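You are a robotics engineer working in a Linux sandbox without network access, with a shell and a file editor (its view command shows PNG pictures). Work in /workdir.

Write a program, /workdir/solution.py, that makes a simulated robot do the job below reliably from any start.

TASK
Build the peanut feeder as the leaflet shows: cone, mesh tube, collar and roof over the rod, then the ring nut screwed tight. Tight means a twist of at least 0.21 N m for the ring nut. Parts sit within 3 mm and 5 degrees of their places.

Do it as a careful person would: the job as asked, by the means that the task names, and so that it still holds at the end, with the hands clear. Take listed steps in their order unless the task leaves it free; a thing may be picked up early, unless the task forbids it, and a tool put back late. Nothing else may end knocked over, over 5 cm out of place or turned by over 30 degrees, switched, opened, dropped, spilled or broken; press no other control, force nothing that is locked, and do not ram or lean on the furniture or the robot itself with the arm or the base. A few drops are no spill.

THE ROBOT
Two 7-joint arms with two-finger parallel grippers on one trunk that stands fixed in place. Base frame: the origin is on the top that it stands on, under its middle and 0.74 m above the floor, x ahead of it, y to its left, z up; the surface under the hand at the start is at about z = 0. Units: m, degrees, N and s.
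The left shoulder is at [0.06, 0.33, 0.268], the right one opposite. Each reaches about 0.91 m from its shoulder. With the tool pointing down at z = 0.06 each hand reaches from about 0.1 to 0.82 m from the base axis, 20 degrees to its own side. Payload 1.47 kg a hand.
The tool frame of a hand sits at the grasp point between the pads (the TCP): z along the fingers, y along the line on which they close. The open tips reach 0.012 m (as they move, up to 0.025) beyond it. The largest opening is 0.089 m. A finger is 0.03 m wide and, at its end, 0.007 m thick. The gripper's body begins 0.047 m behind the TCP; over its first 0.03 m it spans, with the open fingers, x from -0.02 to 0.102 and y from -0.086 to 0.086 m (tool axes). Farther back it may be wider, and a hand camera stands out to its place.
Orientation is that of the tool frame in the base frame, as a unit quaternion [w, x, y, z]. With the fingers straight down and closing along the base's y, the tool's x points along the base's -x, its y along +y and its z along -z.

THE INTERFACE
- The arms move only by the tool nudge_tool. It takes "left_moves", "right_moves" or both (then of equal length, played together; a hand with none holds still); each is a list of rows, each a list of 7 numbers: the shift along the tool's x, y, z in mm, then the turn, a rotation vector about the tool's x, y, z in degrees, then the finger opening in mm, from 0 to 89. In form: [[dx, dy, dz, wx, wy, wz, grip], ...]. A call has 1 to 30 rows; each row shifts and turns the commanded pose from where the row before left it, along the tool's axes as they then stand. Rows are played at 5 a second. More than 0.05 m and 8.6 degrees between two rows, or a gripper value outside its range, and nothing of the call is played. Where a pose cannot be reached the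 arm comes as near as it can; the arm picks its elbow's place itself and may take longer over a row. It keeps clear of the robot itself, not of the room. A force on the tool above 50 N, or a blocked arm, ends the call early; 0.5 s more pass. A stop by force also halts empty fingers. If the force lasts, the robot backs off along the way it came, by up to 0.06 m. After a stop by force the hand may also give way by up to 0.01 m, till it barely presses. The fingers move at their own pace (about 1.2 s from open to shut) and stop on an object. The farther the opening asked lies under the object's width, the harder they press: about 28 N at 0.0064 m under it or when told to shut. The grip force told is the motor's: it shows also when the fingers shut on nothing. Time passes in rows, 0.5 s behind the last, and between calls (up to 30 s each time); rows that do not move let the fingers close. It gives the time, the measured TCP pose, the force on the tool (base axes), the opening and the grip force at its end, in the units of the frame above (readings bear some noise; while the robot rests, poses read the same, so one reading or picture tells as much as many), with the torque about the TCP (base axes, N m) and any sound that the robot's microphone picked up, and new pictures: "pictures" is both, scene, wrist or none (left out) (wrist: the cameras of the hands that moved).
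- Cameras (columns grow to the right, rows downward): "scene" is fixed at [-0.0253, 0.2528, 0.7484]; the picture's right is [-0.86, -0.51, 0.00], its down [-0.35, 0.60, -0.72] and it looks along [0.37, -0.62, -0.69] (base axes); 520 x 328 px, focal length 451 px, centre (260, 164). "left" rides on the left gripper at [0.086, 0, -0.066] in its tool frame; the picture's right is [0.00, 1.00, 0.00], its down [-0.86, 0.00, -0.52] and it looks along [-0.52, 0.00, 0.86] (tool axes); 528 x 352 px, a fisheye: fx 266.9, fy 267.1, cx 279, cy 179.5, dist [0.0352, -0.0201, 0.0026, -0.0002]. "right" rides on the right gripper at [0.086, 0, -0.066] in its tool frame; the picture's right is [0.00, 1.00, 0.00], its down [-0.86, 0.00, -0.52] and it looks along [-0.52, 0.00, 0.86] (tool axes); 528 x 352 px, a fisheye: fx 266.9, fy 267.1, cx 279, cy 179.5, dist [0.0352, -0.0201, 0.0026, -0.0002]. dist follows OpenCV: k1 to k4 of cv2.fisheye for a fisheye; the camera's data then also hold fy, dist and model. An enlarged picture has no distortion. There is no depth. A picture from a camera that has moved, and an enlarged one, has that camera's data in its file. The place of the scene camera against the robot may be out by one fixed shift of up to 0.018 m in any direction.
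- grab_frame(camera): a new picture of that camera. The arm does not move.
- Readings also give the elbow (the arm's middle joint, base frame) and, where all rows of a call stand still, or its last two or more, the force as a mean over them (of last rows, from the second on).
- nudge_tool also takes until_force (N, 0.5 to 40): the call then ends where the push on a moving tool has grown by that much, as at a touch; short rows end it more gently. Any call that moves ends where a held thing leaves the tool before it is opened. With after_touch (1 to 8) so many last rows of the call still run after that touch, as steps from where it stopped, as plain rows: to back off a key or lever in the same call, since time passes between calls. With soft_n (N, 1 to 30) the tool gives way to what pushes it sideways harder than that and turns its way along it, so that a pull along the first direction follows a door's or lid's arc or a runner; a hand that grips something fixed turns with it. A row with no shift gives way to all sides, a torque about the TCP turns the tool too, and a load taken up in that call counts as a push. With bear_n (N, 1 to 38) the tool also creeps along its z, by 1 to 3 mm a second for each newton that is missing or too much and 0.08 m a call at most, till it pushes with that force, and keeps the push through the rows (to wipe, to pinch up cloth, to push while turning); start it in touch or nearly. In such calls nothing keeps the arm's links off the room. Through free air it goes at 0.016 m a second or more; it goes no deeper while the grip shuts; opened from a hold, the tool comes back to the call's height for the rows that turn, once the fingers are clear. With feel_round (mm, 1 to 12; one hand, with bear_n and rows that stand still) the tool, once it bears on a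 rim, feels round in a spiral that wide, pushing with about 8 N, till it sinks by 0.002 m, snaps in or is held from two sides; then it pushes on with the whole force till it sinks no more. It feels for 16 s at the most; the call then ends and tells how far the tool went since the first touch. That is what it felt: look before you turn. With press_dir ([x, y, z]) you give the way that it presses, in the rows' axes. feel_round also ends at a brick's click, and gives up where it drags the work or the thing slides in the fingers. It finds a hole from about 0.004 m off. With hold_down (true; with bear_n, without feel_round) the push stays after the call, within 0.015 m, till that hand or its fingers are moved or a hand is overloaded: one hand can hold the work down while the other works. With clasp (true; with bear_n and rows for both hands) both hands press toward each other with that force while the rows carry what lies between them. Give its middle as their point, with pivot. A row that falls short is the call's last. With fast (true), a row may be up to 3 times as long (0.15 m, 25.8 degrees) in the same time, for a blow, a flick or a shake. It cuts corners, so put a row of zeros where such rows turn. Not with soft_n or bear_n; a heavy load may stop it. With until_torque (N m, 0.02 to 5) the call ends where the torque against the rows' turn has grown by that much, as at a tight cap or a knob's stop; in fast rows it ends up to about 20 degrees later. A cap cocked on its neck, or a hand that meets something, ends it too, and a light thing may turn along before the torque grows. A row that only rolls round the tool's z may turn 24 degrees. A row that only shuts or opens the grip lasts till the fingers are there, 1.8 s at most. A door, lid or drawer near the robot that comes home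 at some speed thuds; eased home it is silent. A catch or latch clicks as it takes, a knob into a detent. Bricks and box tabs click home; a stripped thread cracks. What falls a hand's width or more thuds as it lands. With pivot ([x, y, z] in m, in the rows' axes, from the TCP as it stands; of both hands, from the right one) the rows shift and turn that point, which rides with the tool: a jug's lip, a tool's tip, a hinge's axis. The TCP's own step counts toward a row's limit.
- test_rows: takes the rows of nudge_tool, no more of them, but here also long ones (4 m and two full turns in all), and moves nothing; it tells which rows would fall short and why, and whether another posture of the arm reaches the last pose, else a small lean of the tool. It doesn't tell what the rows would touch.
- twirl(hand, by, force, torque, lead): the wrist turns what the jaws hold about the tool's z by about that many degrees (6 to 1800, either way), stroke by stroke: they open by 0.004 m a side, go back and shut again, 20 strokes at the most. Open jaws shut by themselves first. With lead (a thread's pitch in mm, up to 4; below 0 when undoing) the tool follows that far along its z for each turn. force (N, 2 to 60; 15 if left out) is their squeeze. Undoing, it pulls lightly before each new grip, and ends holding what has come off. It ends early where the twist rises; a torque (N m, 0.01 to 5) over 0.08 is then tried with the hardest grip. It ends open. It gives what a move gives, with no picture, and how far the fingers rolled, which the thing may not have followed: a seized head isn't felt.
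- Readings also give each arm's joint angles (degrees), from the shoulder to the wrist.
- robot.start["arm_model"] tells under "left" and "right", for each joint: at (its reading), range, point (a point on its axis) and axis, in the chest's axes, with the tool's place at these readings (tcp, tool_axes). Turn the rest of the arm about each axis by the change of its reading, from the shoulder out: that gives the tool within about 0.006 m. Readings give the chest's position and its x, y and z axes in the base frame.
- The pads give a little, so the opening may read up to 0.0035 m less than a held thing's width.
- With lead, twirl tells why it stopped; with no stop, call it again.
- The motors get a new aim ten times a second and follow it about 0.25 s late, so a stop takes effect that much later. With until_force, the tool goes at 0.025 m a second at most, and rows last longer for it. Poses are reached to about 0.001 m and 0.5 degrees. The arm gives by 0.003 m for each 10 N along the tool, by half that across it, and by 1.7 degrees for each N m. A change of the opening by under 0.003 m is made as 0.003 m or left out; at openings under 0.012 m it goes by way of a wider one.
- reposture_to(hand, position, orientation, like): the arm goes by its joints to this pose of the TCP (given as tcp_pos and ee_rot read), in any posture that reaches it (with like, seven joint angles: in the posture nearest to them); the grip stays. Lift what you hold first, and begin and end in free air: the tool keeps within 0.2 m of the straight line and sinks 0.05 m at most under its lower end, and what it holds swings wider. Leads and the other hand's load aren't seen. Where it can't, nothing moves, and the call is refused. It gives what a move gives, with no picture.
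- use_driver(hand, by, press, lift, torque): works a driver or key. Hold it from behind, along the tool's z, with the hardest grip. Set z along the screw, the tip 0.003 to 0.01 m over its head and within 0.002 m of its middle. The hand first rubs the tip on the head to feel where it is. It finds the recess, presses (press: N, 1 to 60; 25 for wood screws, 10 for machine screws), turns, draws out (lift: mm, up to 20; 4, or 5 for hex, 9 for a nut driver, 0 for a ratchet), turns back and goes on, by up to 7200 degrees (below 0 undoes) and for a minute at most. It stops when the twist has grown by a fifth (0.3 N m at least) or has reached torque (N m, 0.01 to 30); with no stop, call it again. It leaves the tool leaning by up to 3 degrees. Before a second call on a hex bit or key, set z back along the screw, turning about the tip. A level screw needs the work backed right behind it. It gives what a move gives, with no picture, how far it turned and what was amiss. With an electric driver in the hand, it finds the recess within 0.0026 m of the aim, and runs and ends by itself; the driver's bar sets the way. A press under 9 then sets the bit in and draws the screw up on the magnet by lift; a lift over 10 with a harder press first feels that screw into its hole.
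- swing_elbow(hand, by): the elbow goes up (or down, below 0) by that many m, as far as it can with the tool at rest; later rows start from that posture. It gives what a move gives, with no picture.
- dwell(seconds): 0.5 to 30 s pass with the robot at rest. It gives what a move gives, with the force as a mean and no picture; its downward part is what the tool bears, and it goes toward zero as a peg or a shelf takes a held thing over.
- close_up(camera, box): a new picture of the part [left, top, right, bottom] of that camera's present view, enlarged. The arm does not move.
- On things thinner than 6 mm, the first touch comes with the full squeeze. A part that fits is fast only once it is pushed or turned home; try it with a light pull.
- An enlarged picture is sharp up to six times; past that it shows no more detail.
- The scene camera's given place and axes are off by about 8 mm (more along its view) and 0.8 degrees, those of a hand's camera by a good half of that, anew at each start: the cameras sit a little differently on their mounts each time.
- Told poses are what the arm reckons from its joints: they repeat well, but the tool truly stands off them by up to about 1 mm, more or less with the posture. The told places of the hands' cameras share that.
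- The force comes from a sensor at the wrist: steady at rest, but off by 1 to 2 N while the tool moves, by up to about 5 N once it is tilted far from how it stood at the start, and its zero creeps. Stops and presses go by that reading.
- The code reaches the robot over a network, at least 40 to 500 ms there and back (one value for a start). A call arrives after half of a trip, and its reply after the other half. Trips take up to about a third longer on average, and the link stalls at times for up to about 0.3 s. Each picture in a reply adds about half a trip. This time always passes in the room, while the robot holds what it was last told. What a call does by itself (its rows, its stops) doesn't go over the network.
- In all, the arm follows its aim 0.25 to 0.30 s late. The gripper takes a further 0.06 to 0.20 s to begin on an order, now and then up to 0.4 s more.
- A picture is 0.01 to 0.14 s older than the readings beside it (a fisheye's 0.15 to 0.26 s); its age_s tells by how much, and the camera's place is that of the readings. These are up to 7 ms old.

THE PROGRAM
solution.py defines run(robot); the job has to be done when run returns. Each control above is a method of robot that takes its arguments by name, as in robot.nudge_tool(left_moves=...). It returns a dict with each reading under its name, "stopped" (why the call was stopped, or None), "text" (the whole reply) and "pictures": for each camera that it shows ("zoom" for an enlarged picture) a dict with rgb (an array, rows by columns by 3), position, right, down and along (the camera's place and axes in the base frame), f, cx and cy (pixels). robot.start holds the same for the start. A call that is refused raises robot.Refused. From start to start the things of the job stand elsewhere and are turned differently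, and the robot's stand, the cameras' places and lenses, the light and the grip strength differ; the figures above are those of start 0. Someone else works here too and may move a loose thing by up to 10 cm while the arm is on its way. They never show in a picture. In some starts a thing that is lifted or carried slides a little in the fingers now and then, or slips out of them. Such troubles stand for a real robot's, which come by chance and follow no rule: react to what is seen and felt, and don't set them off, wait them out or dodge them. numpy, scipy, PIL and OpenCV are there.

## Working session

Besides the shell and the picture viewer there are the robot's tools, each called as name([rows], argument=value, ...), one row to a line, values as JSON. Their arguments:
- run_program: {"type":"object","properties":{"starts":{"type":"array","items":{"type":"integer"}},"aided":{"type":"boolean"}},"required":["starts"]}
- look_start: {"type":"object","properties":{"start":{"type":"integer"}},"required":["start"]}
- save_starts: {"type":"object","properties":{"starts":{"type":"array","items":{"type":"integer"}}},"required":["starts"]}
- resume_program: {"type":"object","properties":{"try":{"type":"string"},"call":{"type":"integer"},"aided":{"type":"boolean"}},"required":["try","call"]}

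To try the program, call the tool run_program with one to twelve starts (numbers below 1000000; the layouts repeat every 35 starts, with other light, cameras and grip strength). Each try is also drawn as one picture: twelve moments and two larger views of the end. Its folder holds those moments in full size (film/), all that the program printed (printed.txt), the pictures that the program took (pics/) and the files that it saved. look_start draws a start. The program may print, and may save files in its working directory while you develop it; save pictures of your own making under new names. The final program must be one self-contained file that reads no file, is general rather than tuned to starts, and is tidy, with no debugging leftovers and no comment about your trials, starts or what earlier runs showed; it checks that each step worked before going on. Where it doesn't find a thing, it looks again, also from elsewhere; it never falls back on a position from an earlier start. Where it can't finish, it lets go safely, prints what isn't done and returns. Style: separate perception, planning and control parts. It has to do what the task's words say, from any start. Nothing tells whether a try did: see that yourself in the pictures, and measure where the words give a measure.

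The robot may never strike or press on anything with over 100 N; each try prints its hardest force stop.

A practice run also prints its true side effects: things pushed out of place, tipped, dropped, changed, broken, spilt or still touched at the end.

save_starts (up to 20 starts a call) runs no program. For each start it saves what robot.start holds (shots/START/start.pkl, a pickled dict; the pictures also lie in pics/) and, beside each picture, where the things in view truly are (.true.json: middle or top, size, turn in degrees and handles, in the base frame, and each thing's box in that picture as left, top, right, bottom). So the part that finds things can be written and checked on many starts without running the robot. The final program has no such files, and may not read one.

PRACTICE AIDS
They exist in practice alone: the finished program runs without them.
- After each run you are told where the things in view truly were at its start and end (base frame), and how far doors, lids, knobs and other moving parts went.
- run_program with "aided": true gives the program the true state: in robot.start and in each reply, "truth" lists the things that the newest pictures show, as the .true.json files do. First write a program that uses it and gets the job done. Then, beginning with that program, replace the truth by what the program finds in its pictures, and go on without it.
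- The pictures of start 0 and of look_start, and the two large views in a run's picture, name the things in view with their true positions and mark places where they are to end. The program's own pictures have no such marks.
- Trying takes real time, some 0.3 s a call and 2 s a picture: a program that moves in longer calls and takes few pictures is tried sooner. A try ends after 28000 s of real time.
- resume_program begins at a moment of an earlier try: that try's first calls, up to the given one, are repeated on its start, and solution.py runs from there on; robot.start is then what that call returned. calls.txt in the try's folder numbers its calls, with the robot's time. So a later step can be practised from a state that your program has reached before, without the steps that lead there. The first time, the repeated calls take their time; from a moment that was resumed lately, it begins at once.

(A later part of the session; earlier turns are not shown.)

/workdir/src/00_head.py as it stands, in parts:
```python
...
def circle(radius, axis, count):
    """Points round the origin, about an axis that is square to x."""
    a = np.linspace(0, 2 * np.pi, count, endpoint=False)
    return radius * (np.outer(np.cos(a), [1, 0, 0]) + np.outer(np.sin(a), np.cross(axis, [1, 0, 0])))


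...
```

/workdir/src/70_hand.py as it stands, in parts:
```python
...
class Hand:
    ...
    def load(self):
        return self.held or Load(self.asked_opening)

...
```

```bash
cd /workdir && cat src/55_room.py src/60_grips.py
```

```text
# ----------------------------------------------------------------------------------------------
# Planning: what is in the way
# ----------------------------------------------------------------------------------------------

LEFT_PARKED = np.array([0.35, 0.33, 0.36, 200.0, 0.0])
ELBOW_OFFSETS = (0.0, 0.1, -0.1, 0.2, -0.2, 0.27)
TIGHT, BLOCKED = 3.0, 100.0


def segment_distance(points, a, b):
    a, b = np.asarray(a, float), np.asarray(b, float)
    share = np.clip((points - a) @ (b - a) / ((b - a) @ (b - a)), 0, 1)
    return np.linalg.norm(points - a - share[..., None] * (b - a), axis=-1)


def cylinder_distance(points, foot, radius, height):
    out = np.hypot(points[..., 0] - foot[0], points[..., 1] - foot[1]) - radius
    above = points[..., 2] - height
    return np.hypot(np.maximum(out, 0), np.maximum(above, 0)) + np.minimum(np.maximum(out, above), 0)


@dataclass
class Room:
    """What is known of the surroundings.

    `places` holds the dish and the loose parts; `stack` lists what rides on the dish, with heights.
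    """
    right_wall: float
    front_wall: float
    leaflets: list = field(default_factory=list)
    bare: np.ndarray = None
    places: dict = field(default_factory=dict)
    stack: list = field(default_factory=lambda: [(DISH, 0.0), (ROD, 0.0)])

    def layers(self, shape):
        return self.stack if shape is DISH else [(shape, 0.0)]

    def bodies(self, without=None):
        return [(layer, place @ Frame(height * UP)) for shape, place in self.places.items() if shape is not without
                for layer, height in self.layers(shape)]

    def furniture_distance(self, points):
        x, y = points[..., 0], points[..., 1]
        door_frame = 0.04 * ramp(x, 0.0, -0.06)
        camera_pole = segment_distance(points, (-0.01, 0, 0), (-0.2, 0, 0.7)) - 0.06
        left_arm = segment_distance(points, (0.0, 0.36, 0.4), LEFT_PARKED[:3] + 0.1 * UP) - 0.14
        return np.min([y - self.right_wall - door_frame, self.front_wall - x, camera_pole, left_arm]
                      + [leaflet.distance(points) for leaflet in self.leaflets], axis=0)

    def parts_distance(self, points, shapes):
        """Distance to the nearest of these things, up to 0.08."""
        distance = np.full(points.shape[:-1], 0.08)
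        for shape in set(shapes) & set(self.places):
            for layer, height in self.layers(shape):
                local = self.places[shape].inner(points) - height * UP
                near = np.linalg.norm(local - layer.middle, axis=-1) < layer.reach + 0.08
                distance[near] = np.minimum(distance[near], layer.distance(local[near]))
        return distance

    def spots_for(self, shape):
        """Points of the table where a part may be, given the furniture and the other parts."""
        spots = GRID[(GRID[..., 0] > -0.03) & (GRID[..., 1] < 0.25)]
        spots = spots[(spots[:, 0] < self.front_wall) & (spots[:, 1] > self.right_wall)]
        for other, place in self.places.items():
            if other is not shape:
                gap = np.linalg.norm((spots - place.outer(other.middle))[:, :2], axis=1)
                spots = spots[gap > 0.8 * max(other.radius, shape.radius)]
        return spots

    def clearings(self, foot):
        """Points of bare table within easy reach of an arm, the roomiest first."""
        space = cv2.distanceTransform(self.bare.astype(np.uint8), cv2.DIST_L2, 3)[::6, ::6].ravel() * CELL
        spots = GRID[::6, ::6].reshape(-1, 3)
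        space = np.min([space, self.parts_distance(spots + 0.01 * UP, self.places),
                        self.furniture_distance(spots) - 0.06], axis=0)
        space -= 0.5 * np.maximum(np.abs(np.linalg.norm(spots - foot, axis=1) - 0.31) - 0.05, 0)
        return spots[np.argsort(-space)[:4]]


@dataclass
class Load:
    """What the hand is like on a stretch: its opening, and what it holds and where (in tool axes)."""
    opening: float
    shape: Shape = None
    seat: Frame = None

    def spheres(self):
        if self.shape is None:
            return np.zeros((0, 4))
        size = min(self.shape.radius, self.shape.height / 2)
        middles = [(self.shape.radius - size) * heading(angle) + z * UP for angle in range(0, 360, 45)
                   for z in np.linspace(size, self.shape.height - size, 3)]
        middles = self.seat.outer(np.unique(np.round(middles, 4), axis=0))
        return np.column_stack([middles, np.full(len(middles), 1.15 * size)])

    @property
    def upright_lean(self):
        """The hand's lean at which the held part stands upright."""
        return np.degrees(np.arctan2(-self.seat.R[0, 2], -self.seat.R[2, 2]))

    def passing_height(self, lean):
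        """The height of the grasp point at which hand and load pass above the rod."""
        spheres = np.vstack([hand_spheres(self.opening), self.spheres()])
        return ROD.height + 0.012 - (spheres[:, :3] @ tool_axes(0.0, lean)[2] - spheres[:, 3]).min()


class Planner:
    """Chooses ways for the whole arm by playing many candidates on its model."""

    def __init__(self, arm, room):
        self.arm, self.room = arm, room

    def slacks(self, q, poses, load, touching=()):
        """For each posture, the room to spare on several counts (below 0: too tight).

        The pads and the load may meet the things in `touching`.
        """
        arm, room = self.arm, self.room
        local = np.vstack([hand_spheres(load.opening), load.spheres()])
        hand = np.einsum("nab,sb->nsa", tool_axes(poses[:, 3], poses[:, 4]), local[:, :3]) + poses[:, None, :3]
        links = arm.spheres(q)
        outer, inner = arm.sphere_links >= 5, arm.sphere_links <= 2
        front = np.concatenate([hand, links[:, outer]], axis=1)
        radii = np.concatenate([local[:, 3], arm.sphere_radii[outer]])
        body = np.ones(len(radii), bool)
        body[:PAD_SPHERES] = body[len(local) - len(load.spheres()):len(local)] = False
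        column = np.minimum(cylinder_distance(front, arm.foot, 0.048, arm.shoulder_height),
                            cylinder_distance(front, arm.foot, 0.066, 0.012))
        upper_arm = np.linalg.norm(front[:, PAD_SPHERES:, None] - links[:, None, inner], axis=-1)
        upper_arm -= radii[PAD_SPHERES:, None] + arm.sphere_radii[inner]
        return {
            "arm and furniture": (room.furniture_distance(links) - arm.sphere_radii).min(axis=1) - 0.01,
            "hand and furniture": (room.furniture_distance(hand) - local[:, 3]).min(axis=1) - 0.005,
            "hand and parts": 2 * ((room.parts_distance(front, set(room.places) - set(touching)) - radii).min(axis=1) - 0.003),
            "hand and its work": 8 * (room.parts_distance(front[:, body], touching) - radii[body]).min(axis=1),
            "hand and table": 3 * ((front[:, body, 2] - radii[body]).min(axis=1) - 0.002),
            "hand and column": (column - radii).min(axis=1) - 0.005,
            "hand and upper arm": upper_arm.min(axis=(1, 2)),
            "joints": 0.003 * (arm.joint_room(q) - 3),
        }

    def play(self, q, ways, load, touching=()):
        """Follow ways (candidate, corner, pose) from `q`: the end postures and the least slack on each."""
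        q = np.array(np.broadcast_to(q, (len(ways), 7)))
        least = np.full(len(ways), np.inf)
        for a, b in zip(ways.transpose(1, 0, 2), ways.transpose(1, 0, 2)[1:]):
            size = np.abs(self.arm.polar(b) - self.arm.polar(a)) / [0.05, 15, 0.05, 18, 15]
            steps = np.maximum(np.ceil(size.max(axis=1)), 1)
            for step in range(1, int(steps.max()) + 1):
                i = np.flatnonzero((step <= steps) & (least > -0.03))
                if len(i):
                    poses = self.arm.between(a[i], b[i], step / steps[i, None])
                    q[i], short = self.arm.follow(q[i], poses)
                    slack = np.min(list(self.slacks(q[i], poses, load, touching).values()), axis=0)
                    least[i] = np.minimum(least[i], np.where(short < 0.004, slack, -1.0))
        return q, least

    def rate(self, stretches, load, touching=()):
        """The cost of each stretch of corners; if all are tight, other elbow places are tried."""
        first = self.arm.polar(stretches[:, 0])
        stretches = np.concatenate([stretches[:, :1], stretches], axis=1)
        stretches[..., 3] -= (first[:, 3] - first[:, 1] - wrap(first[:, 3] - first[:, 1]))[:, None]
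        q, rest = self.arm.at_rest(first[:, 1])
        for share in np.linspace(0, 1, 9)[1:]:
            q, _ = self.arm.follow(q, self.arm.between(rest, stretches[:, 0], share), rounds=2)
        costs = tightness(self.play(q, stretches, load, touching)[1])
        for elbow in ELBOW_OFFSETS if costs.min() > TIGHT else ():
            swivelled = self.arm.follow(q, stretches[:, 0], rounds=8, elbow=elbow)[0]
            costs = np.minimum(costs, 1 + tightness(self.play(swivelled, stretches, load, touching)[1]))
        return costs

    def ways(self, start, goal, load):
        """Candidate corners from `start` to `goal` that pass above everything on the table."""
        a, b = self.arm.polar(start), self.arm.polar(goal)
        b[3] = b[1] + wrap(b[3] - b[1])
        yaws = [b[3]] if abs(b[3] - b[1]) < 150 else [b[3], b[3] - 360 * np.sign(b[3] - b[1])]
        for yaw, radius, extra, timing in itertools.product(yaws, (None, 0.24, 0.32, 0.4), (0.0, 0.08), (0, 1, 2)):
            b[3] = yaw
            first, second = a.copy(), b.copy()
            if timing == 1:
                first[3:] = a[1] + b[3] - b[1], b[4]
            if timing == 2:
                second[3:] = b[1] + a[3] - a[1], a[4]
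            for corner in (first, second):
                corner[0] = radius or corner[0]
                corner[2] = max(corner[2], max(load.passing_height(lean) for lean in np.linspace(a[4], b[4], 4)) + extra)
            yield self.arm.cartesian(np.array([a, raised(a, max(load.passing_height(a[4]) - a[2], 0)), first, second, b]))

    def route(self, q, start, stretches, costs, load, touching=()):
        """The best safe route to the beginning of one of the stretches.

        Returns postures that first swing the elbow (often none), the corners, and the stretch's number.
        """
        options = [(way, stretches[i] + [0, 0, 0, way[-1, 3] - stretches[i, 0, 3], 0], i)
                   for i in np.argsort(costs)[:6] for way in self.ways(start, stretches[i, 0], load)]
        ways, stretches, numbers = map(np.array, zip(*options))
        change = np.abs(np.diff(ways, axis=1))
        seconds = np.maximum(np.linalg.norm(change[..., :3], axis=-1) / 0.17, np.linalg.norm(change[..., 3:], axis=-1) / 35)
        best = BLOCKED, None
        for elbow in (None, *ELBOW_OFFSETS):
            swing, extra = [], 0.0
            if elbow is not None:
                swing = np.vstack(list(self.arm.swivels(q[None], start[None], elbow)))
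                extra = 1 + tightness(min(s.min() for s in self.slacks(swing, np.tile(start, (len(swing), 1)), load).values()))
            if extra < BLOCKED:
                arrived, on_way = self.play(swing[-1] if len(swing) else q, ways, load)
                tight = tightness(on_way) + 0.5 * tightness(self.play(arrived, stretches, load, touching)[1])
                total = costs[numbers] + tight + extra + 0.05 * seconds.sum(axis=1)
                i = np.argmin(total)
                if total[i] < best[0]:
                    best = total[i], (swing, ways[i, 1:], numbers[i])
                if tight[i] < TIGHT and total[i] < costs.min() + 2 * TIGHT:
                    break
        if best[1] is None:
            raise NoWay("no safe way for the arm")
        return best[1]

    def way_up(self, q, start, load, touching):
        """Corners that take the hand from the table to passing height: straight up, or along the fingers."""
        clear = raised(start, 0.02)
        height = max(load.passing_height(start[4]) - clear[2], 0)
        slopes = np.tan(np.radians(np.clip(start[4], -50, 50))) * np.array([0, 0.5, 1])
        ways = np.array([[start, clear, raised(clear, height) + [*(slope * height * heading(start[3])), 0, 0]] for slope in slopes])
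        q = self.arm.follow(q[None], clear[None])[0]
        return ways[np.argmin(tightness(self.play(q, ways[:, 1:], load, touching)[1]) + [0, 0.2, 0.4]), 1:]


def tightness(slack):
    """The cost of having little room to spare."""
    return 4 * ramp(slack, 0.04, 0.0) ** 2 + (slack <= 0) * (3 - slack) * BLOCKED


# ----------------------------------------------------------------------------------------------
# Planning: how to take a part and bring it to the rod
# ----------------------------------------------------------------------------------------------

YAWS = np.arange(-180.0, 180.0, 15.0)
PAD_HALF_WIDTH = 0.015
RELEASE = 0.016
CLEAR_OF_RING = 0.04
STROKE = 90.0
DETOUR = 12.0


@dataclass
class Grip:
    """A way to take a part: the hand's yaw against the part's x axis, and its lean.

    An `endwise` grip takes the lying nut by its two ends; it only serves to move it elsewhere.
    """
    part: Part
    twist: float
    lean: float
    endwise: bool = False

    @property
    def width(self):
        return self.part.height if self.endwise else self.part.width

    @property
    def opening(self):
        return self.width + (0.013 if self.part is NUT else 0.02)

    def pose(self, place):
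        """Where the shut fingers hold the part, their low corners just clear of what is under them."""
        part, sine, cosine = self.part, abs(np.sin(np.radians(self.lean))), np.cos(np.radians(self.lean))
        contact = place.outer(part.hold * UP)
        if self.endwise:
            contact = place.outer(part.middle) * [1, 1, 0] + 0.003 * UP
        if place.tilt < 45 and part is not NUT:
            insets = np.linspace(PAD_HALF_WIDTH, 0.003, 13)
            corners = np.column_stack([insets * cosine, np.full(13, part.width / 2 + 0.001), part.hold - insets * sine])
            depth, inset = 0.0, insets[np.argmax(part.distance(corners) > 0.0009)]
        else:
            overlap = min(contact[2] - 0.0005, 0.014)
            depth = 0.68 * overlap
            inset = min(PAD_HALF_WIDTH, (overlap - depth * cosine) / (sine + 1e-6))
        on_pad = [np.sign(self.lean) * (PAD_HALF_WIDTH - inset), 0, finger_reach(self.width) - depth]
        return pose_with(on_pad, contact, bearing(place.R[:, 0]) + self.twist, self.lean)

    def load(self, place):
        return Load(self.opening, self.part, tool_frame(self.pose(place)).inverse() @ place)


def possible_grips(part, place):
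    """Families of grips; in each the part sits alike in the hand."""
    if place.tilt < 45 and part is not NUT:
        return [[Grip(part, twist, lean) for twist in YAWS] for lean in (-30, -15, 0, 10, 20, 28, 35, 42, 50)]
    families = [[Grip(part, twist, lean)] for twist in (-90, 90) for lean in (-45, -35, -25, -15, -8, 0, 8, 15, 25, 35, 45)]
    if part is NUT and place.tilt > 45:
        families += [[Grip(part, twist, lean, True)] for twist in (0, 180) for lean in (-45, -30, -15, 0, 15, 30, 45)]
    return families


def approaches(poses, load):
    """Stretches that come from above everything, along the fingers, to the poses."""
    back = [(load.passing_height(pose[4]) - pose[2]) / np.cos(np.radians(pose[4])) for pose in poses]
    return np.stack([drawn_back(poses, np.maximum(back, 0.06)), poses], axis=1)


def descents(load, at, yaws, lean):
    """Stretches that bring the held part's foot straight down to a point."""
    poses = pose_with(load.seat.p, at, yaws, lean)
    return np.stack([raised(poses, np.maximum(load.passing_height(lean) - poses[:, 2], 0.025)), poses], axis=1)


def threadings(planner, load):
    """Stretches that bring the held part upright down the rod to its seat, and their costs."""
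    seat = planner.room.places[DISH].outer(load.shape.seat * UP)
    stretches = descents(load, seat, YAWS, load.upright_lean)
    opened = Load(load.shape.width + RELEASE, load.shape, load.seat)
    return stretches, planner.rate(stretches, opened, [DISH])


def grip_choices(planner, part):
    """Grips on a part with their approaches and costs; those that do not reach the rod cost `DETOUR` more."""
    place, choices = planner.room.places[part], []
    for family in possible_grips(part, place):
        load = family[0].load(place)
        stretches = approaches(np.array([grip.pose(place) for grip in family]), Load(load.opening))
        costs = planner.rate(stretches, Load(load.opening), [part])
        onward = DETOUR
        if costs.min() < BLOCKED and not family[0].endwise:
            onward = min(threadings(planner, load)[1].min(), DETOUR)
        if place.tilt < 45:
            costs += abs(family[0].lean - part.lean) / 12
        else:
            costs += abs(abs(family[0].lean) - part.lean) / 10 + 2 * (load.upright_lean > 0) + 2 * family[0].endwise
        choices += zip(family, stretches, costs + onward)
    grips, stretches, costs = zip(*choices)
    return grips, np.array(stretches), np.array(costs)


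def layings(planner, load, lean):
    """Stretches that set the held part down in a clearing, turned so that it is easy to take again."""
    rest = Frame(np.zeros(3), tool_axes(0.0, lean) @ load.seat.R)
    foot = -(rest.R @ load.shape.middle) * [1, 1, 0] - (load.shape.skin() @ rest.R[2]).min() * UP
    stretches, costs = [], []
    for rank, clearing in enumerate(planner.room.clearings(planner.arm.foot)):
        stretches.append(descents(load, clearing + np.array([turn(yaw * UP) @ foot for yaw in YAWS]), YAWS, lean))
        astray = wrap(bearing(rest.R[:, 2]) + YAWS - bearing(clearing - planner.arm.foot))
        costs.append(0.3 * rank + (rest.tilt > 45) * np.abs(astray) / 30)
    stretches = np.concatenate(stretches)
    return stretches, np.concatenate(costs) + planner.rate(stretches, load)


def screwing_pose(feeder, yaw, foot_height):
    """The hand above the nut, its fingertips just clear of the nut's body."""
    return pose_with([0, 0, finger_reach(0.005)], feeder.outer((foot_height + NUT.profile[-1, 1] + 0.002) * UP), yaw, 0.0)


def strokes(planner):
    """Stretches that come down over the nut and turn through one stroke, and their costs."""
    poses = screwing_pose(planner.room.places[DISH], YAWS, NUT.seat)
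    stretches = np.stack([raised(poses, 0.06), poses, poses - [0, 0, 0, STROKE, 0]], axis=1)
    return stretches, planner.rate(stretches, Load(CLEAR_OF_RING), [DISH])


def viewpoints(planner, camera, load, point, yaw, lean, distance, above_axis):
    """Poses that show a point `above_axis` degrees up in the picture; they cost more the less they are as wished."""
    turns, leans, nearer = np.array(list(itertools.product(
        range(-180, 180, 20), (0, -12, 12, -25, 25, -45), (0, 0.06, -0.05, -0.1)))).T
    ray = turn([above_axis, 0, 0])[:, 2]
    poses = pose_with(camera.outer(np.outer(distance - nearer, ray)), point, yaw + turns, lean + leans)
    high = poses[:, 2] > [load.passing_height(angle) for angle in poses[:, 4]]
    costs = np.abs(turns) / 50 + np.abs(leans) / 15 + np.abs(nearer) * 8
    return poses[high, None], costs[high] + planner.rate(poses[high, None], load)
```

```bash
cd /workdir && cat src/70_hand.py src/75_eyes.py src/77_scout.py
```

```text
# ----------------------------------------------------------------------------------------------
# Control
# ----------------------------------------------------------------------------------------------

IDLE_OPENING = 0.014
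PRESS = 25.0
TIGHT_TWIST = 0.32


class Hand:
    """One arm's readings and moves."""

    def __init__(self, robot, side, arm):
        self.robot, self.side, self.arm = robot, side, arm
        self.pose = np.array([0, 0, 0, -180.0 if side == "right" else 180.0, 0])
        self.note(robot.start)
        self.asked_opening = min(self.opening, 0.089)
        self.held = None

    @property
    def load(self):
        return self.held or Load(self.asked_opening)

    def note(self, reply):
        def read(name):
            return np.array(reply[f"{self.side}_{name}"], float)

        self.reply = reply
        self.frame = Frame(read("tcp_pos"), Rotation.from_quat(np.roll(read("ee_rot"), -1)).as_matrix())
        R = self.frame.R
        yaw = self.pose[3] + wrap(bearing(R[:, 1]) + 90 - self.pose[3])
        self.pose = np.array([*self.frame.p, yaw, np.degrees(np.arctan2(-R[2, 0], -R[2, 2]))])
        self.q = np.radians(read("joint angles"))
        self.force, self.torque = read("contact_force"), read("ft_torque")
        self.opening = float(read("grip_width"))
        return reply["stopped"]

    def rows(self, poses):
        rows, last = [], self.frame
        for frame in map(tool_frame, poses):
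            step = last.inverse() @ frame
            spin = Rotation.from_matrix(step.R).as_rotvec(degrees=True)
            rows.append([*(1000 * step.p).tolist(), *spin.tolist(), 1000 * float(self.asked_opening)])
            last = frame
        return rows

    def send(self, rows, **options):
        return self.note(self.robot.nudge_tool(**{f"{self.side}_moves": rows}, **options))

    def follow(self, poses, **options):
        """Go through the poses; returns why the arm stopped early, or None."""
        for first in range(0, len(poses), 30):
            some = poses[first:first + 30]
            rows = self.rows(some)
            self.pose[3] = some[len(some) // 2][3]
            stopped = self.send(rows, **options)
            if stopped:
                return stopped
        return None

    def steps(self, corners, shift=0.035, spin=7.0):
        """Poses from here through the corners, swinging round the arm's foot."""
        poses = [self.pose]
        for corner in corners:
            fine = self.arm.between(poses[-1], corner, np.linspace(0, 1, 21)[:, None])
            change = np.abs(np.diff(fine, axis=0)).max(axis=0) * 20
            count = int(max(np.linalg.norm(change[:3]) / shift, np.linalg.norm(change[3:]) / spin)) + 1
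            poses += list(self.arm.between(poses[-1], corner, np.arange(1, count + 1)[:, None] / count))
        return poses[1:]

    def line(self, pose, shift=0.03, **options):
        """Go straight to a pose nearby."""
        change = pose - self.pose
        change[3] = wrap(change[3])
        count = int(max(np.linalg.norm(change[:3]) / shift, np.linalg.norm(change[3:]) / 7.0)) + 1
        return self.follow(np.linspace(self.pose, self.pose + change, count + 1)[1:], **options)

    def is_at(self, pose, within=0.004):
        return np.linalg.norm((pose - self.pose)[:3]) < within and np.abs(wrap((pose - self.pose)[3:])).max() < 2

    def roll(self, angle, step, **options):
        """Turn about the fingers' direction, clockwise seen from behind."""
        count = max(int(np.ceil(abs(angle) / step)), 2)
        return self.send([[0.0] * 5 + [float(angle) / count, 1000 * float(self.asked_opening)]] * count, **options)

    def swing_through(self, postures):
        """Go through postures that share the present pose."""
        position, orientation = (self.reply[f"{self.side}_{name}"] for name in ("tcp_pos", "ee_rot"))
        for k, q in enumerate(postures, 1):
            if np.degrees(np.abs(q - self.q).max()) > (12 if k < len(postures) else 4):
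                self.note(self.robot.reposture_to(hand=self.side, position=position, orientation=orientation,
                                                  like=np.degrees(q).tolist()))

    def set_fingers(self, opening):
        self.asked_opening = opening
        self.send([[0.0] * 6 + [1000 * float(opening)]])


class Eyes:
    """The hand's camera: takes pictures and keeps the correction of its mount."""

    def __init__(self, robot, hand):
        self.robot, self.hand = robot, hand
        data = robot.start["pictures"][hand.side]
        self.wood = wood_colour(data["rgb"])
        self.mount = Frame(np.zeros(3))
        self.certainty = np.diag(np.repeat([0.006, np.radians(0.8)], 3) ** -2.0)
        self.first = self.develop(data)
        self.told_in_hand = hand.frame.inverse() @ self.first.told

    def develop(self, data):
        picture = Picture(data, self.mount, self.wood)
        margin = 0.0006 + 2 * np.sqrt(np.linalg.inv(self.certainty).diagonal()[:3].max())
        for box in finger_boxes(self.hand.opening, min(margin, 0.007)):
            picture.cover(self.hand.frame.outer(box))
        return picture

    @property
    def in_hand(self):
        return self.told_in_hand @ self.mount

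    def picture(self):
        return self.develop(self.robot.grab_frame(camera=self.hand.side)["pictures"][self.hand.side])

    def close_up(self, bodies, margin):
        """An enlarged picture that takes in the bodies, given as (shape, place)."""
        lens = self.first.lens
        points = np.vstack([place.outer(shape.skin(margin)) for shape, place in bodies])
        uv = np.clip(lens.project((self.hand.frame @ self.in_hand).inner(points)), 0, lens.size)
        size = np.clip(np.ptp(uv, axis=0).max(), 60, lens.size.min())
        corner = np.clip((uv.min(axis=0) + uv.max(axis=0) - size) / 2, 0, lens.size - size)
        reply = self.robot.close_up(camera=self.hand.side, box=[int(v) for v in (*corner, *(corner + size))])
        return self.develop(reply["pictures"]["zoom"])

    def fit(self, things, pictures, reach, obstacles=()):
        reaches = [reach * 0.5 ** k for k in range(4) if reach * 0.5 ** k > 0.0015] + [0.0015, 0.001]
        return Fit(things, pictures, self.mount, self.certainty, obstacles).run(reaches)


class Scout:
    """Keeps the room's record of the parts up to date, from where the hand stands."""
    GOOD_MATCH = 0.45

    def __init__(self, eyes, room):
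        self.eyes, self.hand, self.room = eyes, eyes.hand, room
        self.close_ups = {}

    def held(self):
        load = self.hand.held
        return [(load.shape, self.hand.frame @ load.seat)] if load else []

    def standing(self, shape, place, doubt):
        """A thing on the table, free to slide and turn."""
        upright = place.tilt < 45
        return Thing(self.room.layers(shape), place,
                     (doubt, doubt, 0.0007, 0.3, 0.3, 0.01) if upright and shape is not NUT else (doubt, doubt, 0.0007, 1, 1, 15),
                     measured=(DISH, ROD, ROOF) if shape is DISH else None)

    def confirm(self, shape, place, doubt=0.006):
        """Measure a thing in a close-up, if it is about at `place`."""
        thing = self.standing(shape, place, doubt)
        picture = self.eyes.close_up(thing.bodies(), doubt + 0.004)
        self.eyes.fit([thing], [picture], doubt, self.room.bodies(without=shape) + self.held())
        if thing.match < self.GOOD_MATCH or thing.in_view < 0.25:
            return False
        self.room.places[shape], self.close_ups[shape] = thing.place, picture
        return True

    def look(self, tilts=1):
        """Take a picture, and find in it the parts that are missing or have been moved."""
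        picture = self.eyes.picture()
        for shape, place in self.held():
            picture.cover(place.outer(shape.skin(0.002)))
        away = [shape for shape, _ in self.room.stack[1:] + self.held()]
        for shape in (s for s in (DISH, CONE, COLLAR, ROOF, TUBE, NUT) if s not in away):
            spots, known = self.room.spots_for(shape), self.room.places.get(shape)
            if known:
                middle = known.outer(shape.middle) * [1, 1, 0]
                gaps = np.linalg.norm(spots - middle, axis=1)
                here = spot(picture, self.room.layers(shape), spots[gaps < 0.012], [round(known.tilt)])
                if next(here, [0])[0] > 0.3:
                    continue
                spots = spots[(gaps > 0.012) & (gaps < 0.14)]
            for score, place in itertools.islice(spot(picture, self.room.layers(shape), spots, shape.rests[:tilts]), 3):
                if score < 0.4 or self.confirm(shape, place):
                    break
        return picture

    def calibrate(self, pictures):
        """Correct the camera's mount from close-ups of the dish taken from several sides."""
        dish = self.standing(DISH, self.room.places[DISH], 0.02)
        dish.doubt = (0.02, 0.02, 0.0003, 0.05, 0.05, 0.01)
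        fit = self.eyes.fit([dish], pictures, 0.012, self.room.bodies(without=DISH))
        if dish.match < self.GOOD_MATCH:
            return False
        self.eyes.mount, self.eyes.certainty = fit.new_mount, fit.new_certainty
        for shape, picture in self.close_ups.items():
            old_camera, place = picture.camera, self.room.places[shape]
            new_camera = picture.told @ self.eyes.mount
            ray = new_camera.R @ old_camera.inner(place.p)
            thing = self.standing(shape, Frame(new_camera.p + ray * (place.p[2] - new_camera.p[2]) / ray[2], place.R), 0.004)
            self.eyes.fit([thing], [picture], 0.003)
            self.room.places[shape] = thing.place
        return True

    def measure_over_rod(self):
        """Measure how the held part sits in the hand, and the rod under it as far as it shows."""
        load, frame = self.hand.held, self.hand.frame
        gripped = Frame(load.shape.hold * UP)
        sideways = 3 if load.shape is NUT else 1
        part = Thing([(load.shape, -load.shape.hold)], frame @ load.seat @ gripped,
                     (0.004, 0.0005, 0.004, sideways, 6, sideways), frame.R)
        feeder = self.standing(DISH, self.room.places[DISH], 0.001)
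        picture = self.eyes.close_up(part.bodies(), 0.025)
        self.eyes.fit([part], [picture], 0.008)
        self.eyes.fit([part, feeder], [picture], 0.003)
        if part.match < 0.35:
            raise Trouble(f"the {load.shape.name} does not show in the hand as it should")
        load.seat = frame.inverse() @ part.place @ gripped.inverse()
        self.room.places[DISH] = feeder.place

    def measure_on_feeder(self, part, height):
        """The place of a part that should be on the rod, or None if it does not show there."""
        feeder = self.standing(DISH, self.room.places[DISH], 0.004)
        top = Thing([(part, 0.0)], feeder.place @ Frame(height * UP), (0.004, 0.004, 0.0015, 2, 2, 15 if part is NUT else 0.01))
        picture = self.eyes.close_up(top.bodies() + feeder.bodies() * (part is not NUT), 0.02 if part is NUT else 0.008)
        if part is NUT:
            top.place = best_turned(picture, part, top.place)
        self.eyes.fit([feeder, top], [picture], 0.006, self.room.bodies(without=DISH))
        if feeder.match > self.GOOD_MATCH:
            self.room.places[DISH] = feeder.place
        return top.place if top.match > 0.3 else None
```

```bash
cd /workdir && cat src/80_moves.py src/90_job.py; cat dev/dbg.py dev/build.sh
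```

```text
class Mover:
    """The working hand's skills. Each checks its outcome and raises Trouble if that is wrong."""

    def __init__(self, hand, planner, scout):
        self.hand, self.planner, self.scout, self.room = hand, planner, scout, planner.room

    def check_hold(self):
        hand = self.hand
        if hand.held and hand.opening < 0.003:
            part, place = hand.held.shape, hand.frame @ hand.held.seat
            hand.held, hand.asked_opening = None, IDLE_OPENING
            raise Slipped(part, place)

    def go(self, pose, **options):
        """A straight move in free air."""
        stopped = self.hand.line(pose, **options)
        self.check_hold()
        if stopped or not self.hand.is_at(pose):
            raise Trouble(f"the hand did not get through ({stopped or 'fell short'})")

    def rise(self):
        """Leave the table or the feeder upward."""
        hand = self.hand
        if hand.pose[2] > hand.load.passing_height(hand.pose[4]) - 0.005:
            return
        centre = hand.frame.outer(hand.held.seat.p if hand.held else [0, 0, 0.02])
        if DISH in self.room.places and np.linalg.norm((centre - self.room.places[DISH].p)[:2]) < 0.04:
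            corners = [raised(hand.pose, hand.load.passing_height(hand.pose[4]) - hand.pose[2])]
        else:
            corners = self.planner.way_up(hand.q, hand.pose, hand.load, ())
        hand.follow(hand.steps(corners, shift=0.02))
        self.check_hold()

    def travel(self, stretches, costs, touching=()):
        """Go to the beginning of the best stretch that can be reached, and return its number."""
        hand, costs = self.hand, costs.copy()
        for _ in range(3):
            self.rise()
            swing, corners, number = self.planner.route(hand.q, hand.pose, stretches, costs, hand.load, touching)
            hand.swing_through(swing)
            stopped = hand.follow(hand.steps(corners))
            self.check_hold()
            if not stopped and hand.is_at(corners[-1]):
                return number
            costs[number] += DETOUR
        raise Trouble("the arm does not get where it should")

    def view(self, point, yaw, lean, distance, above_axis=20):
        """Put the camera where it sees a point, as nearly in the wished way as there is room for."""
        self.travel(*viewpoints(self.planner, self.scout.eyes.in_hand, self.hand.load, point, yaw, lean, distance, above_axis))

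    def view_feeder(self, yaw, lean):
        self.view(self.room.places[DISH].outer((self.room.stack[-1][1] / 2) * UP), yaw, lean, 0.33)

    def hover_over(self, part):
        """Go above a part, making sure that it has not been moved meanwhile, and return the grip to use."""
        for _ in range(3):
            grips, stretches, costs = grip_choices(self.planner, part)
            self.rise()
            self.hand.asked_opening = grips[0].opening
            number = self.travel(stretches, costs, [part])
            before = dict(self.room.places)
            self.scout.look()
            if all(place is before.get(shape) for shape, place in self.room.places.items()):
                break
        return grips[number]

    def pick(self, part):
        """Take a part and lift it; returns the grip used."""
        hand, grip = self.hand, self.hover_over(part)
        hand.asked_opening = grip.opening
        self.go(drawn_back(grip.pose(self.room.places[part]), 0.05), until_force=10)
        if not self.scout.confirm(part, self.room.places[part]):
            raise Lost(part, self.room.places.pop(part))
        place = self.room.places[part]
        pose = grip.pose(place)
        self.go(drawn_back(pose, 0.03))
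        if part is NUT and pose[2] < 0.04:
            pose = self.feel_table(pose, grip)
        else:
            self.go(pose, shift=0.005, until_force=8)
        hand.line(pose)
        hand.set_fingers(0)
        del self.room.places[part]
        if abs(hand.opening - grip.width + 0.0005) > 0.003:
            hand.set_fingers(grip.opening)
            raise Lost(part, place)
        hand.held = Load(hand.opening, part, hand.frame.inverse() @ place)
        self.rise()
        return grip

    def feel_table(self, pose, grip):
        """Correct the height of a pose at the table by touching it with the open fingers."""
        hand = self.hand
        self.go(raised(pose, 0.004), shift=0.005, until_force=8)
        if not hand.line(raised(pose, -0.005), shift=0.001, until_force=3):
            return pose
        growth = finger_reach(grip.width) - finger_reach(grip.opening)
        return raised(pose, hand.pose[2] - pose[2] + max(growth, 0) * np.cos(np.radians(grip.lean)))

    def lower(self, pose, careful, force):
        """Go straight down, slowly within the `careful` stretch at the end; returns whether it met something."""
        hand, stopped = self.hand, None
        if hand.pose[2] > pose[2] + careful + 0.002:
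            stopped = hand.line(raised(pose, careful), shift=0.005, until_force=force)
        stopped = stopped or hand.line(pose, shift=0.0015, until_force=force)
        self.check_hold()
        return bool(stopped)

    def release(self):
        hand = self.hand
        hand.set_fingers(min(hand.opening + RELEASE, 0.089))
        hand.held = None

    def lay_aside(self, lean):
        """Set the held part down in a clearing."""
        hand, part = self.hand, self.hand.held.shape
        stretches, costs = layings(self.planner, hand.held, lean)
        pose = stretches[self.travel(stretches, costs), -1]
        self.lower(raised(pose, -0.004), 0.012, 3)
        place = hand.frame @ hand.held.seat
        self.release()
        tilt = min(part.rests, key=lambda rest: abs(rest - place.tilt))
        self.room.places[part] = part.lying(tilt, bearing(place.R[:, 2]) + 90).shifted(place.outer(part.middle) * [1, 1, 0])
        self.rise()

    def thread(self):
        """Bring the held part down over the rod, and let go of it on its seat."""
        hand, part = self.hand, self.hand.held.shape
        stretches, costs = threadings(self.planner, hand.held)
        self.view_feeder(*((stretches[np.argmin(costs), 0, 3], hand.held.upright_lean) if part is not NUT else (hand.pose[3], 0)))
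        self.scout.look()
        if not self.scout.confirm(DISH, self.room.places[DISH]):
            raise Lost(DISH, self.room.places.pop(DISH))
        stretches, costs = threadings(self.planner, hand.held)
        self.travel(stretches, costs, [DISH])

        def foot_at(height):
            axis = self.room.places[DISH].outer(ROD.height * UP)
            return pose_with(hand.held.seat.p, axis + (height - ROD.height) * UP, hand.pose[3], hand.held.upright_lean)

        self.go(foot_at(ROD.height + 0.02))
        self.scout.measure_over_rod()
        self.go(foot_at(ROD.height + 0.006))
        hand.line(foot_at(ROD.height + 0.005))
        force = 4 if part is NUT else 7
        met = self.lower(foot_at(max(ROD.height - 0.012, part.seat - 0.004)), 0.02, force)
        if not met and part is not NUT:
            met = self.lower(foot_at(part.seat - 0.004), 0.012, force)
        high = hand.pose[2] - foot_at(part.seat)[2]
        if not met or high > (0.002 if part is NUT else 0.003):
            raise Trouble(f"the {part.name} did not come to rest on its seat ({1000 * high:+.1f} mm)")
        self.release()

    def screw(self, ring):
        """Run the nut down in quarter turns and tighten it; returns the twist reached.

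        The fingers take its ring by the faces and by the rim in turn; only the faces bear the last twist.
        """
        hand = self.hand
        hand.asked_opening = CLEAR_OF_RING
        stretches, costs = strokes(self.planner)
        self.travel(stretches, costs, [DISH])
        first, last = hand.pose[3], hand.pose[3] - STROKE
        quarters, rest = divmod(bearing(ring.R[:, 0]) - last, STROKE)
        yaw, by_faces, snug = last + rest, quarters % 2 == 0, False
        feeder = Frame(ring.p * [1, 1, 0] + self.room.places[DISH].p[2] * UP)
        self.go(raised(screwing_pose(feeder, yaw, NUT.seat), 0.04))
        turned = 0.0
        while turned < 360 * (THREAD_LENGTH / THREAD_PITCH + 3):
            self.go(screwing_pose(feeder, yaw, NUT.seat - min(turned / 360 * THREAD_PITCH, THREAD_LENGTH)), shift=0.01, until_force=8)
            idle = hand.torque[2]
            hand.set_fingers(0)
            if abs(hand.opening - (0.0055 if by_faces else NUT.width)) > 0.003:
                hand.set_fingers(CLEAR_OF_RING)
                raise Trouble("the fingers missed the nut's ring")
            twist = 0.0
            if by_faces and (snug or turned > 360 * THREAD_LENGTH / THREAD_PITCH - STROKE):
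                twist = self.tighten(last, idle)
            else:
                snug |= bool(hand.roll(yaw - last, 12, bear_n=5, until_torque=0.08)) or hand.torque[2] - idle > 0.07
            reached = hand.pose[3]
            hand.set_fingers(CLEAR_OF_RING)
            if twist >= TIGHT_TWIST:
                return twist
            turned += yaw - reached
            if reached < last + 10:
                yaw, by_faces = reached + STROKE, not by_faces
                hand.roll(-STROKE, 23)
            else:
                yaw = reached
        raise Trouble("the nut does not get tight")

    def tighten(self, last_yaw, idle):
        """Turn the nut while pressing on it, so that the dish cannot spin along; returns the twist reached."""
        hand, twist = self.hand, 0.0
        hand.roll(0, 1, bear_n=PRESS)
        if hand.roll(hand.pose[3] - last_yaw, 3.2, bear_n=PRESS, until_torque=0.12):
            hand.roll(0, 1, bear_n=PRESS)
            for step in range(14):
                if twist >= TIGHT_TWIST or hand.pose[3] < last_yaw:
                    break
                hand.roll(3, 1.5, bear_n=min(PRESS + 2 * max(step - 5, 0), 36))
                twist = hand.torque[2] - idle
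        hand.roll(0, 1, bear_n=2)
        return twist


# ----------------------------------------------------------------------------------------------
# The job
# ----------------------------------------------------------------------------------------------

class Job:
    ATTEMPTS = 8

    def __init__(self, robot):
        self.robot = robot
        self.hand = Hand(robot, "right", ArmModel(robot.start, "right"))
        self.eyes = Eyes(robot, self.hand)
        self.room = Room(right_edge([self.eyes.first]), 0.6, [Leaflet(Frame(np.array([0.41, 0, 0])), 2.0)])
        self.scout = Scout(self.eyes, self.room)
        self.mover = Mover(self.hand, Planner(self.hand.arm, self.room), self.scout)
        self.last_seen = {}

    def azimuth(self, point):
        return bearing(point - self.hand.arm.foot)

    def park_left_arm(self):
        left = Hand(self.robot, "left", ArmModel(self.robot.start, "left"))
        left.follow(left.steps([raised(left.pose, max(LEFT_PARKED[2] - 0.03 - left.pose[2], 0)), LEFT_PARKED]))

    def survey(self):
        """Look over the table for its bounds, the leaflets and the parts, and correct the camera's mount."""
        self.hand.asked_opening = IDLE_OPENING
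        wall, pictures = self.room.right_wall, []
        for x, y, yaw in ((0.26, wall + 0.13, -90), (0.4, wall / 2 + 0.03, 0), (0.28, 0.0, 90)):
            self.mover.view(np.array([x, y, 0]), yaw, -31, 0.47, above_axis=5)
            pictures.append(self.scout.look())
        self.map_room(pictures)
        self.persist(self.calibrate, "measure the dish")
        for picture in pictures:
            picture.camera = picture.told @ self.eyes.mount
        self.map_room(pictures)

    def map_room(self, pictures):
        room = self.room
        room.bare = bare_table(pictures)
        room.right_wall, room.front_wall = right_edge(pictures) or room.right_wall, front_edge(room.bare)
        room.leaflets = find_leaflets(pictures, room.front_wall)

    def calibrate(self):
        self.find(DISH)
        close_ups = []
        for side, lean in ((90, -30), (0, 0), (-90, 25)):
            self.mover.view_feeder(self.azimuth(self.room.places[DISH].p) + side, lean)
            if not self.scout.confirm(DISH, self.room.places[DISH], 0.014):
                raise Lost(DISH, self.room.places.pop(DISH))
            close_ups.append(self.scout.close_ups[DISH])
        if not self.scout.calibrate(close_ups):
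            raise Trouble("the views of the dish do not agree")

    def find(self, shape):
        """Look for a thing where it last was and then all over the table, unless its place is known."""
        points = [np.array([x, y, 0]) for x in (0.18, 0.42) for y in np.linspace(self.room.right_wall + 0.12, 0.08, 4)]
        if shape in self.last_seen:
            last = self.last_seen[shape] * [1, 1, 0]
            points = [last] + sorted(points, key=lambda point: np.linalg.norm(point - last))
        for side, point in itertools.product((0, 80), points):
            if shape in self.room.places:
                return
            try:
                self.mover.view(point, self.azimuth(point) + side, -15, 0.38)
                self.scout.look(tilts=None)
            except NoWay:
                continue
        if shape not in self.room.places:
            raise GiveUp(f"the {shape.name} is nowhere to be seen")

    def persist(self, step, purpose):
        """Repeat a step till it reports no trouble."""
        for _ in range(self.ATTEMPTS):
            try:
                return step()
            except Trouble as trouble:
                print(f"Trying again to {purpose}: {trouble}.")
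                if isinstance(trouble, Lost):
                    self.last_seen[trouble.shape] = trouble.place.p
        raise GiveUp(f"could not {purpose}")

    def add(self, part):
        """Put a part on the feeder and see that it sits right; returns its place."""
        hand, mover = self.hand, self.mover
        self.find(DISH)
        for _ in range(3):
            if hand.held:
                break
            self.find(part)
            grip = mover.pick(part)
            if grip.endwise or threadings(mover.planner, hand.held)[1].min() > DETOUR:
                mover.lay_aside(grip.lean)
        if not hand.held:
            raise Trouble(f"no grip on the {part.name} reaches the rod")
        mover.thread()
        mover.view_feeder(hand.pose[3], 10 if part is NUT else -5)
        place = self.scout.measure_on_feeder(part, part.seat)
        if place is None:
            raise Lost(part, self.room.places[DISH])
        if np.linalg.norm(self.room.places[DISH].inner(place.p) - part.seat * UP) > 0.004 or place.tilt > 5:
            self.room.places[part] = place
            raise Trouble(f"the {part.name} sits askew")
        self.room.stack.append((part, part.seat))
        return place

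    def work(self, to_do):
        self.park_left_arm()
        self.survey()
        for part in PARTS:
            self.find(part)
        for part in PARTS:
            place = self.persist(lambda: self.add(part), f"put on the {part.name}")
            to_do.pop(0)
        twist = self.persist(lambda: self.mover.screw(place), "tighten the nut")
        to_do.pop(0)
        print(f"The feeder is built; the nut was tightened with {twist:.2f} N m.")

    def leave(self):
        """Put down whatever is held and take the hand clear."""
        try:
            if self.hand.held:
                self.mover.lay_aside(self.hand.pose[4])
            self.mover.rise()
            self.hand.line(raised(self.hand.pose, 0.05))
        except (Trouble, self.robot.Refused) as trouble:
            print(f"The hand could not leave as planned: {trouble}.")


def run(robot):
    job = Job(robot)
    to_do = [f"put on the {part.name}" for part in PARTS] + ["tighten the nut"]
    try:
        job.work(to_do)
    except (GiveUp, Trouble, robot.Refused) as reason:
        print(f"Stopped: {reason}. Not done: {', '.join(to_do)}.")
    job.leave()


# ---------------- dev wrapper: logs calls, fits and plans to files
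import pickle, time, os, traceback, sys
np.set_printoptions(precision=4,suppress=True,linewidth=200)
_NAMES={'feeder dish':DISH,'feeder cone':CONE,'mesh tube':TUBE,'tube collar':COLLAR,'feeder roof':ROOF,'ring nut':NUT}
_L=dict(log=[],txt=[],truth={},fits=[],t0=time.process_time())
def _say(*a): _L['txt'].append('[%d] '%(len(_L['log'])-1)+' '.join(str(x) for x in a))
def _mm(v): return np.round(1000*np.array(v),1).tolist()
class _Logged:
    def __init__(s,robot): s._r=robot; s.start=robot.start; s.Refused=robot.Refused; _L['log'].append(('start',{},robot.start))
    def __getattr__(s,name):
        def call(**kw):
            r=getattr(s._r,name)(**kw); _L['log'].append((name,kw,r))
            if r.get('truth'): _L['truth']={_NAMES[t['name']]:t for t in r['truth'] if t['name'] in _NAMES}
            if 'right_tcp_pos' in r and name not in('grab_frame','close_up'):
                f=sys._getframe(1); who=[]
                while f and len(who)<3:
                    if f.f_code.co_name not in('send','follow','line','w','call'): who.append(f.f_code.co_name)
                    f=f.f_back
                rows=kw.get('right_moves') or kw.get('left_moves') or []
                snd=[l[:80] for l in r['text'].split('\n') if 'sound' in l.lower() or 'heard' in l.lower()]
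                _say('  ',name[:5],'<'.join(who),len(rows),{k:v for k,v in kw.items() if k in('until_force','bear_n','until_torque','feel_round')} or '','t',r['time'],'p',_mm(r['right_tcp_pos']),'F',r['right_contact_force'],'Tz',r['right_ft_torque'][2],'w',_mm(r['right_grip_width']),(r['stopped'] or '')[:150],snd or '')
            return r
        return call
def _terr(shape,place):
    t=_L['truth'].get(shape)
    if not t: return ''
    c=place.outer((0.079 if shape is DISH else .0195 if shape is NUT else shape.height/2)*UP)
    return 'err %s tilt %.1f/%s'%(_mm(c-t['centre']),place.tilt,t['tilt'])+(' yaw %.0f/%s'%(bearing(place.R[:,0]),t['yaw']) if shape is NUT else '')
def _wrap(cls,name,after):
    f=getattr(cls,name)
    def w(s,*a,**k):
        r=f(s,*a,**k); after(s,r,*a,**k); return r
    setattr(cls,name,w)
def _fit(s,r,things,pictures,reach,obstacles=()):
    who=sys._getframe(2).f_code.co_name
    for t in things:
        sh,pl=t.bodies()[0]; _say('fit',who,sh.name,_mm(pl.p),'match %.2f view %.2f'%(t.match,t.in_view),_terr(sh,pl))
    if who=='calibrate' and len(pictures)>1: _say('mount',_mm(r.new_mount.p),Rotation.from_matrix(r.new_mount.R).as_rotvec(degrees=True).round(2),'sd',(np.sqrt(np.diag(np.linalg.inv(r.new_certainty)))*np.repeat([1000,57.3],3)).round(2))
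    B=[b for t in things for b in t.bodies() if not t.measured or b[0] in t.measured]; A=[b for t in things for b in t.bodies()]+list(obstacles); p=pictures[-1]
    _L['fits'].append((len(_L['log'])-1,who,[(t.layers[0][0].name,round(t.match,2)) for t in things],p.rgb,p.free>.5,[p.project(visible_outline(p,sh,f,[b for b in A if b[0] is not sh])[0]) for sh,f in B]))
_wrap(Eyes,'fit',_fit)
def _route(s,r,q,start,stretches,costs,load,touching=()):
    sw,c,n=r; q2,sl=s.play(sw[-1] if len(sw) else q,np.vstack([start,c])[None],load); _L['q']=q2[0]
    _say('route to',(c[-1]*[1000,1000,1000,1,1]).round().tolist(),'cost %.1f min %.1f slack %.0f'%(costs[n],costs.min(),1000*sl[0]),'SWING' if len(sw) else '','cpu %.0f'%(time.process_time()-_L['t0']))
_wrap(Planner,'route',_route)
_wrap(Mover,'travel',lambda s,r,*a,**k:_say('arrived; joint miss %.0f'%np.degrees(np.abs(s.hand.q-_L['q']).max()),np.degrees(s.hand.q).round()))
_wrap(Job,'map_room',lambda s,r,*a:_say('room',round(s.room.right_wall,3),round(s.room.front_wall,3),[(l.foot.p[:2].round(3).tolist(),round(bearing(l.foot.R[:,0]))) for l in s.room.leaflets]))
_print=print
def print(*a): _say('PRINT',*a); _print(*a)
_run=run
def run(robot):
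    try: _run(_Logged(robot))
    except Exception: _say(traceback.format_exc()); _print(traceback.format_exc()[-400:])
    finally:
        _say('cpu %.0f'%(time.process_time()-_L['t0']))
        pickle.dump(_L['log'],open('log.pkl','wb')); pickle.dump(_L['fits'],open('fits.pkl','wb')); open('dbg.txt','w').write('\n'.join(_L['txt'])+'\n')
#!/bin/bash
# build.sh [final|extra.py]
cd /workdir
if [ "$1" = final ]; then cat src/*.py > solution.py; else cat src/*.py dev/dbg.py $1 > solution.py; fi
python3 -c "import solution"; python3 -m pyflakes solution.py 2>/dev/null | head
```

```bash
cd /workdir && sed -i 's/least = np.full(len(ways), np.inf)/least = np.ones(len(ways))/' src/55_room.py && bash dev/build.sh && cat > dev/vf.py <<'E'
# vf.py RUN [first [count]] : contact sheet of fits
import sys,pickle,glob,numpy as np,cv2,os
run=sorted(glob.glob('/workdir/runs/%s*'%sys.argv[1]))[-1]
F=pickle.load(open(run+'/fits.pkl','rb'))
if len(sys.argv)>2 and sys.argv[2].startswith('c'):
    want=[int(x) for x in sys.argv[2][1:].split(',')]; F=[f for f in F if f[0] in want]
else:
    a=int(sys.argv[2]) if len(sys.argv)>2 else 0; n=int(sys.argv[3]) if len(sys.argv)>3 else 12; F=F[a:a+n]
S=400 if len(F)>4 else 700 if len(F)>1 else 900
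T=[]
for idx,who,ms,rgb,free,outs in F:
    k=S/max(rgb.shape[:2]); im=rgb.copy(); im[~free]=im[~free]*0.6+np.array([0,0,60])
    im=cv2.resize(im,None,fx=k,fy=k,interpolation=cv2.INTER_AREA if k<1 else cv2.INTER_CUBIC)
    t=np.zeros((S,S,3),np.uint8); t[:im.shape[0],:im.shape[1]]=im
    for o in outs:
        for u,v in o: cv2.circle(t,(int((u+.5)*k),int((v+.5)*k)),1,(255,0,0),-1)
    cv2.putText(t,'%d %s %s'%(idx,who[:12],' '.join('%s %.2f'%(a[:6],b) for a,b in ms)),(3,14),0,.45,(0,0,0),3)
    cv2.putText(t,'%d %s %s'%(idx,who[:12],' '.join('%s %.2f'%(a[:6],b) for a,b in ms)),(3,14),0,.45,(255,255,255),1)
    T.append(t)
c=4 if len(T)>4 else min(2,len(T))
while len(T)%c: T.append(T[0]*0)
if os.path.exists('/workdir/dev/a.png'): os.remove('/workdir/dev/a.png')
cv2.imwrite('/workdir/dev/a.png',np.vstack([np.hstack(T[i:i+c]) for i in range(0,len(T),c)])[...,::-1])
E
ls runs | tail -5
```

```text
016_start6
016_start7
016_start8
017_start10
018_start0
```

run_program(starts=[0], aided=true)

```text
start 0: the program ran to its end; ended at 242 s after 108 calls; force stops 0; side effects: none; picture: runs/019_start0/film.png
truly, at the start (base frame, m): feeder dish middle [0.183, -0.13, 0.079], turned 11.0 degrees; feeder cone middle [0.331, -0.283, 0.017], turned 124.0 degrees; mesh tube middle [0.38, -0.13, 0.055], turned 133.0 degrees; tube collar middle [0.25, -0.485, 0.012], turned 93.0 degrees; feeder roof middle [0.381, -0.498, 0.018], turned -177.0 degrees; ring nut middle [0.372, -0.394, 0.007], turned 63.0 degrees; peanut feeder leaflet middle [0.628, -0.221, 0.133], turned -95.0 degrees; bending jig leaflet middle [0.639, 0.35, 0.133], turned -90.0 degrees
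truly, at the end (base frame, m): feeder dish middle [0.183, -0.131, 0.079], turned 11.0 degrees; feeder cone middle [0.184, -0.131, 0.021], turned 84.0 degrees; mesh tube middle [0.38, -0.13, 0.055], turned 133.0 degrees; tube collar middle [0.25, -0.485, 0.012], turned 93.0 degrees; feeder roof middle [0.381, -0.498, 0.018], turned -177.0 degrees; ring nut middle [0.372, -0.394, 0.007], turned 63.0 degrees; bending pin middle [0.315, 0.458, 0.028], turned -90.0 degrees; brass roller middle [0.385, 0.486, 0.028], turned -90.0 degrees; brass roller middle [0.45, 0.486, 0.028], turned -90.0 degrees; bending jig leaflet middle [0.639, 0.35, 0.133], turned -90.0 degrees; bow former middle [0.435, 0.61, 0.028], turned -90.0 degrees
Trying again to put on the cone: the cone is not where it was.
Trying again to put on the cone: the cone is not where it was.
Stopped: the cone is nowhere to be seen. Not done: put on the cone, put on the mesh tube, put on the collar, put on the roof, put on the ring nut, tighten the nut.
```

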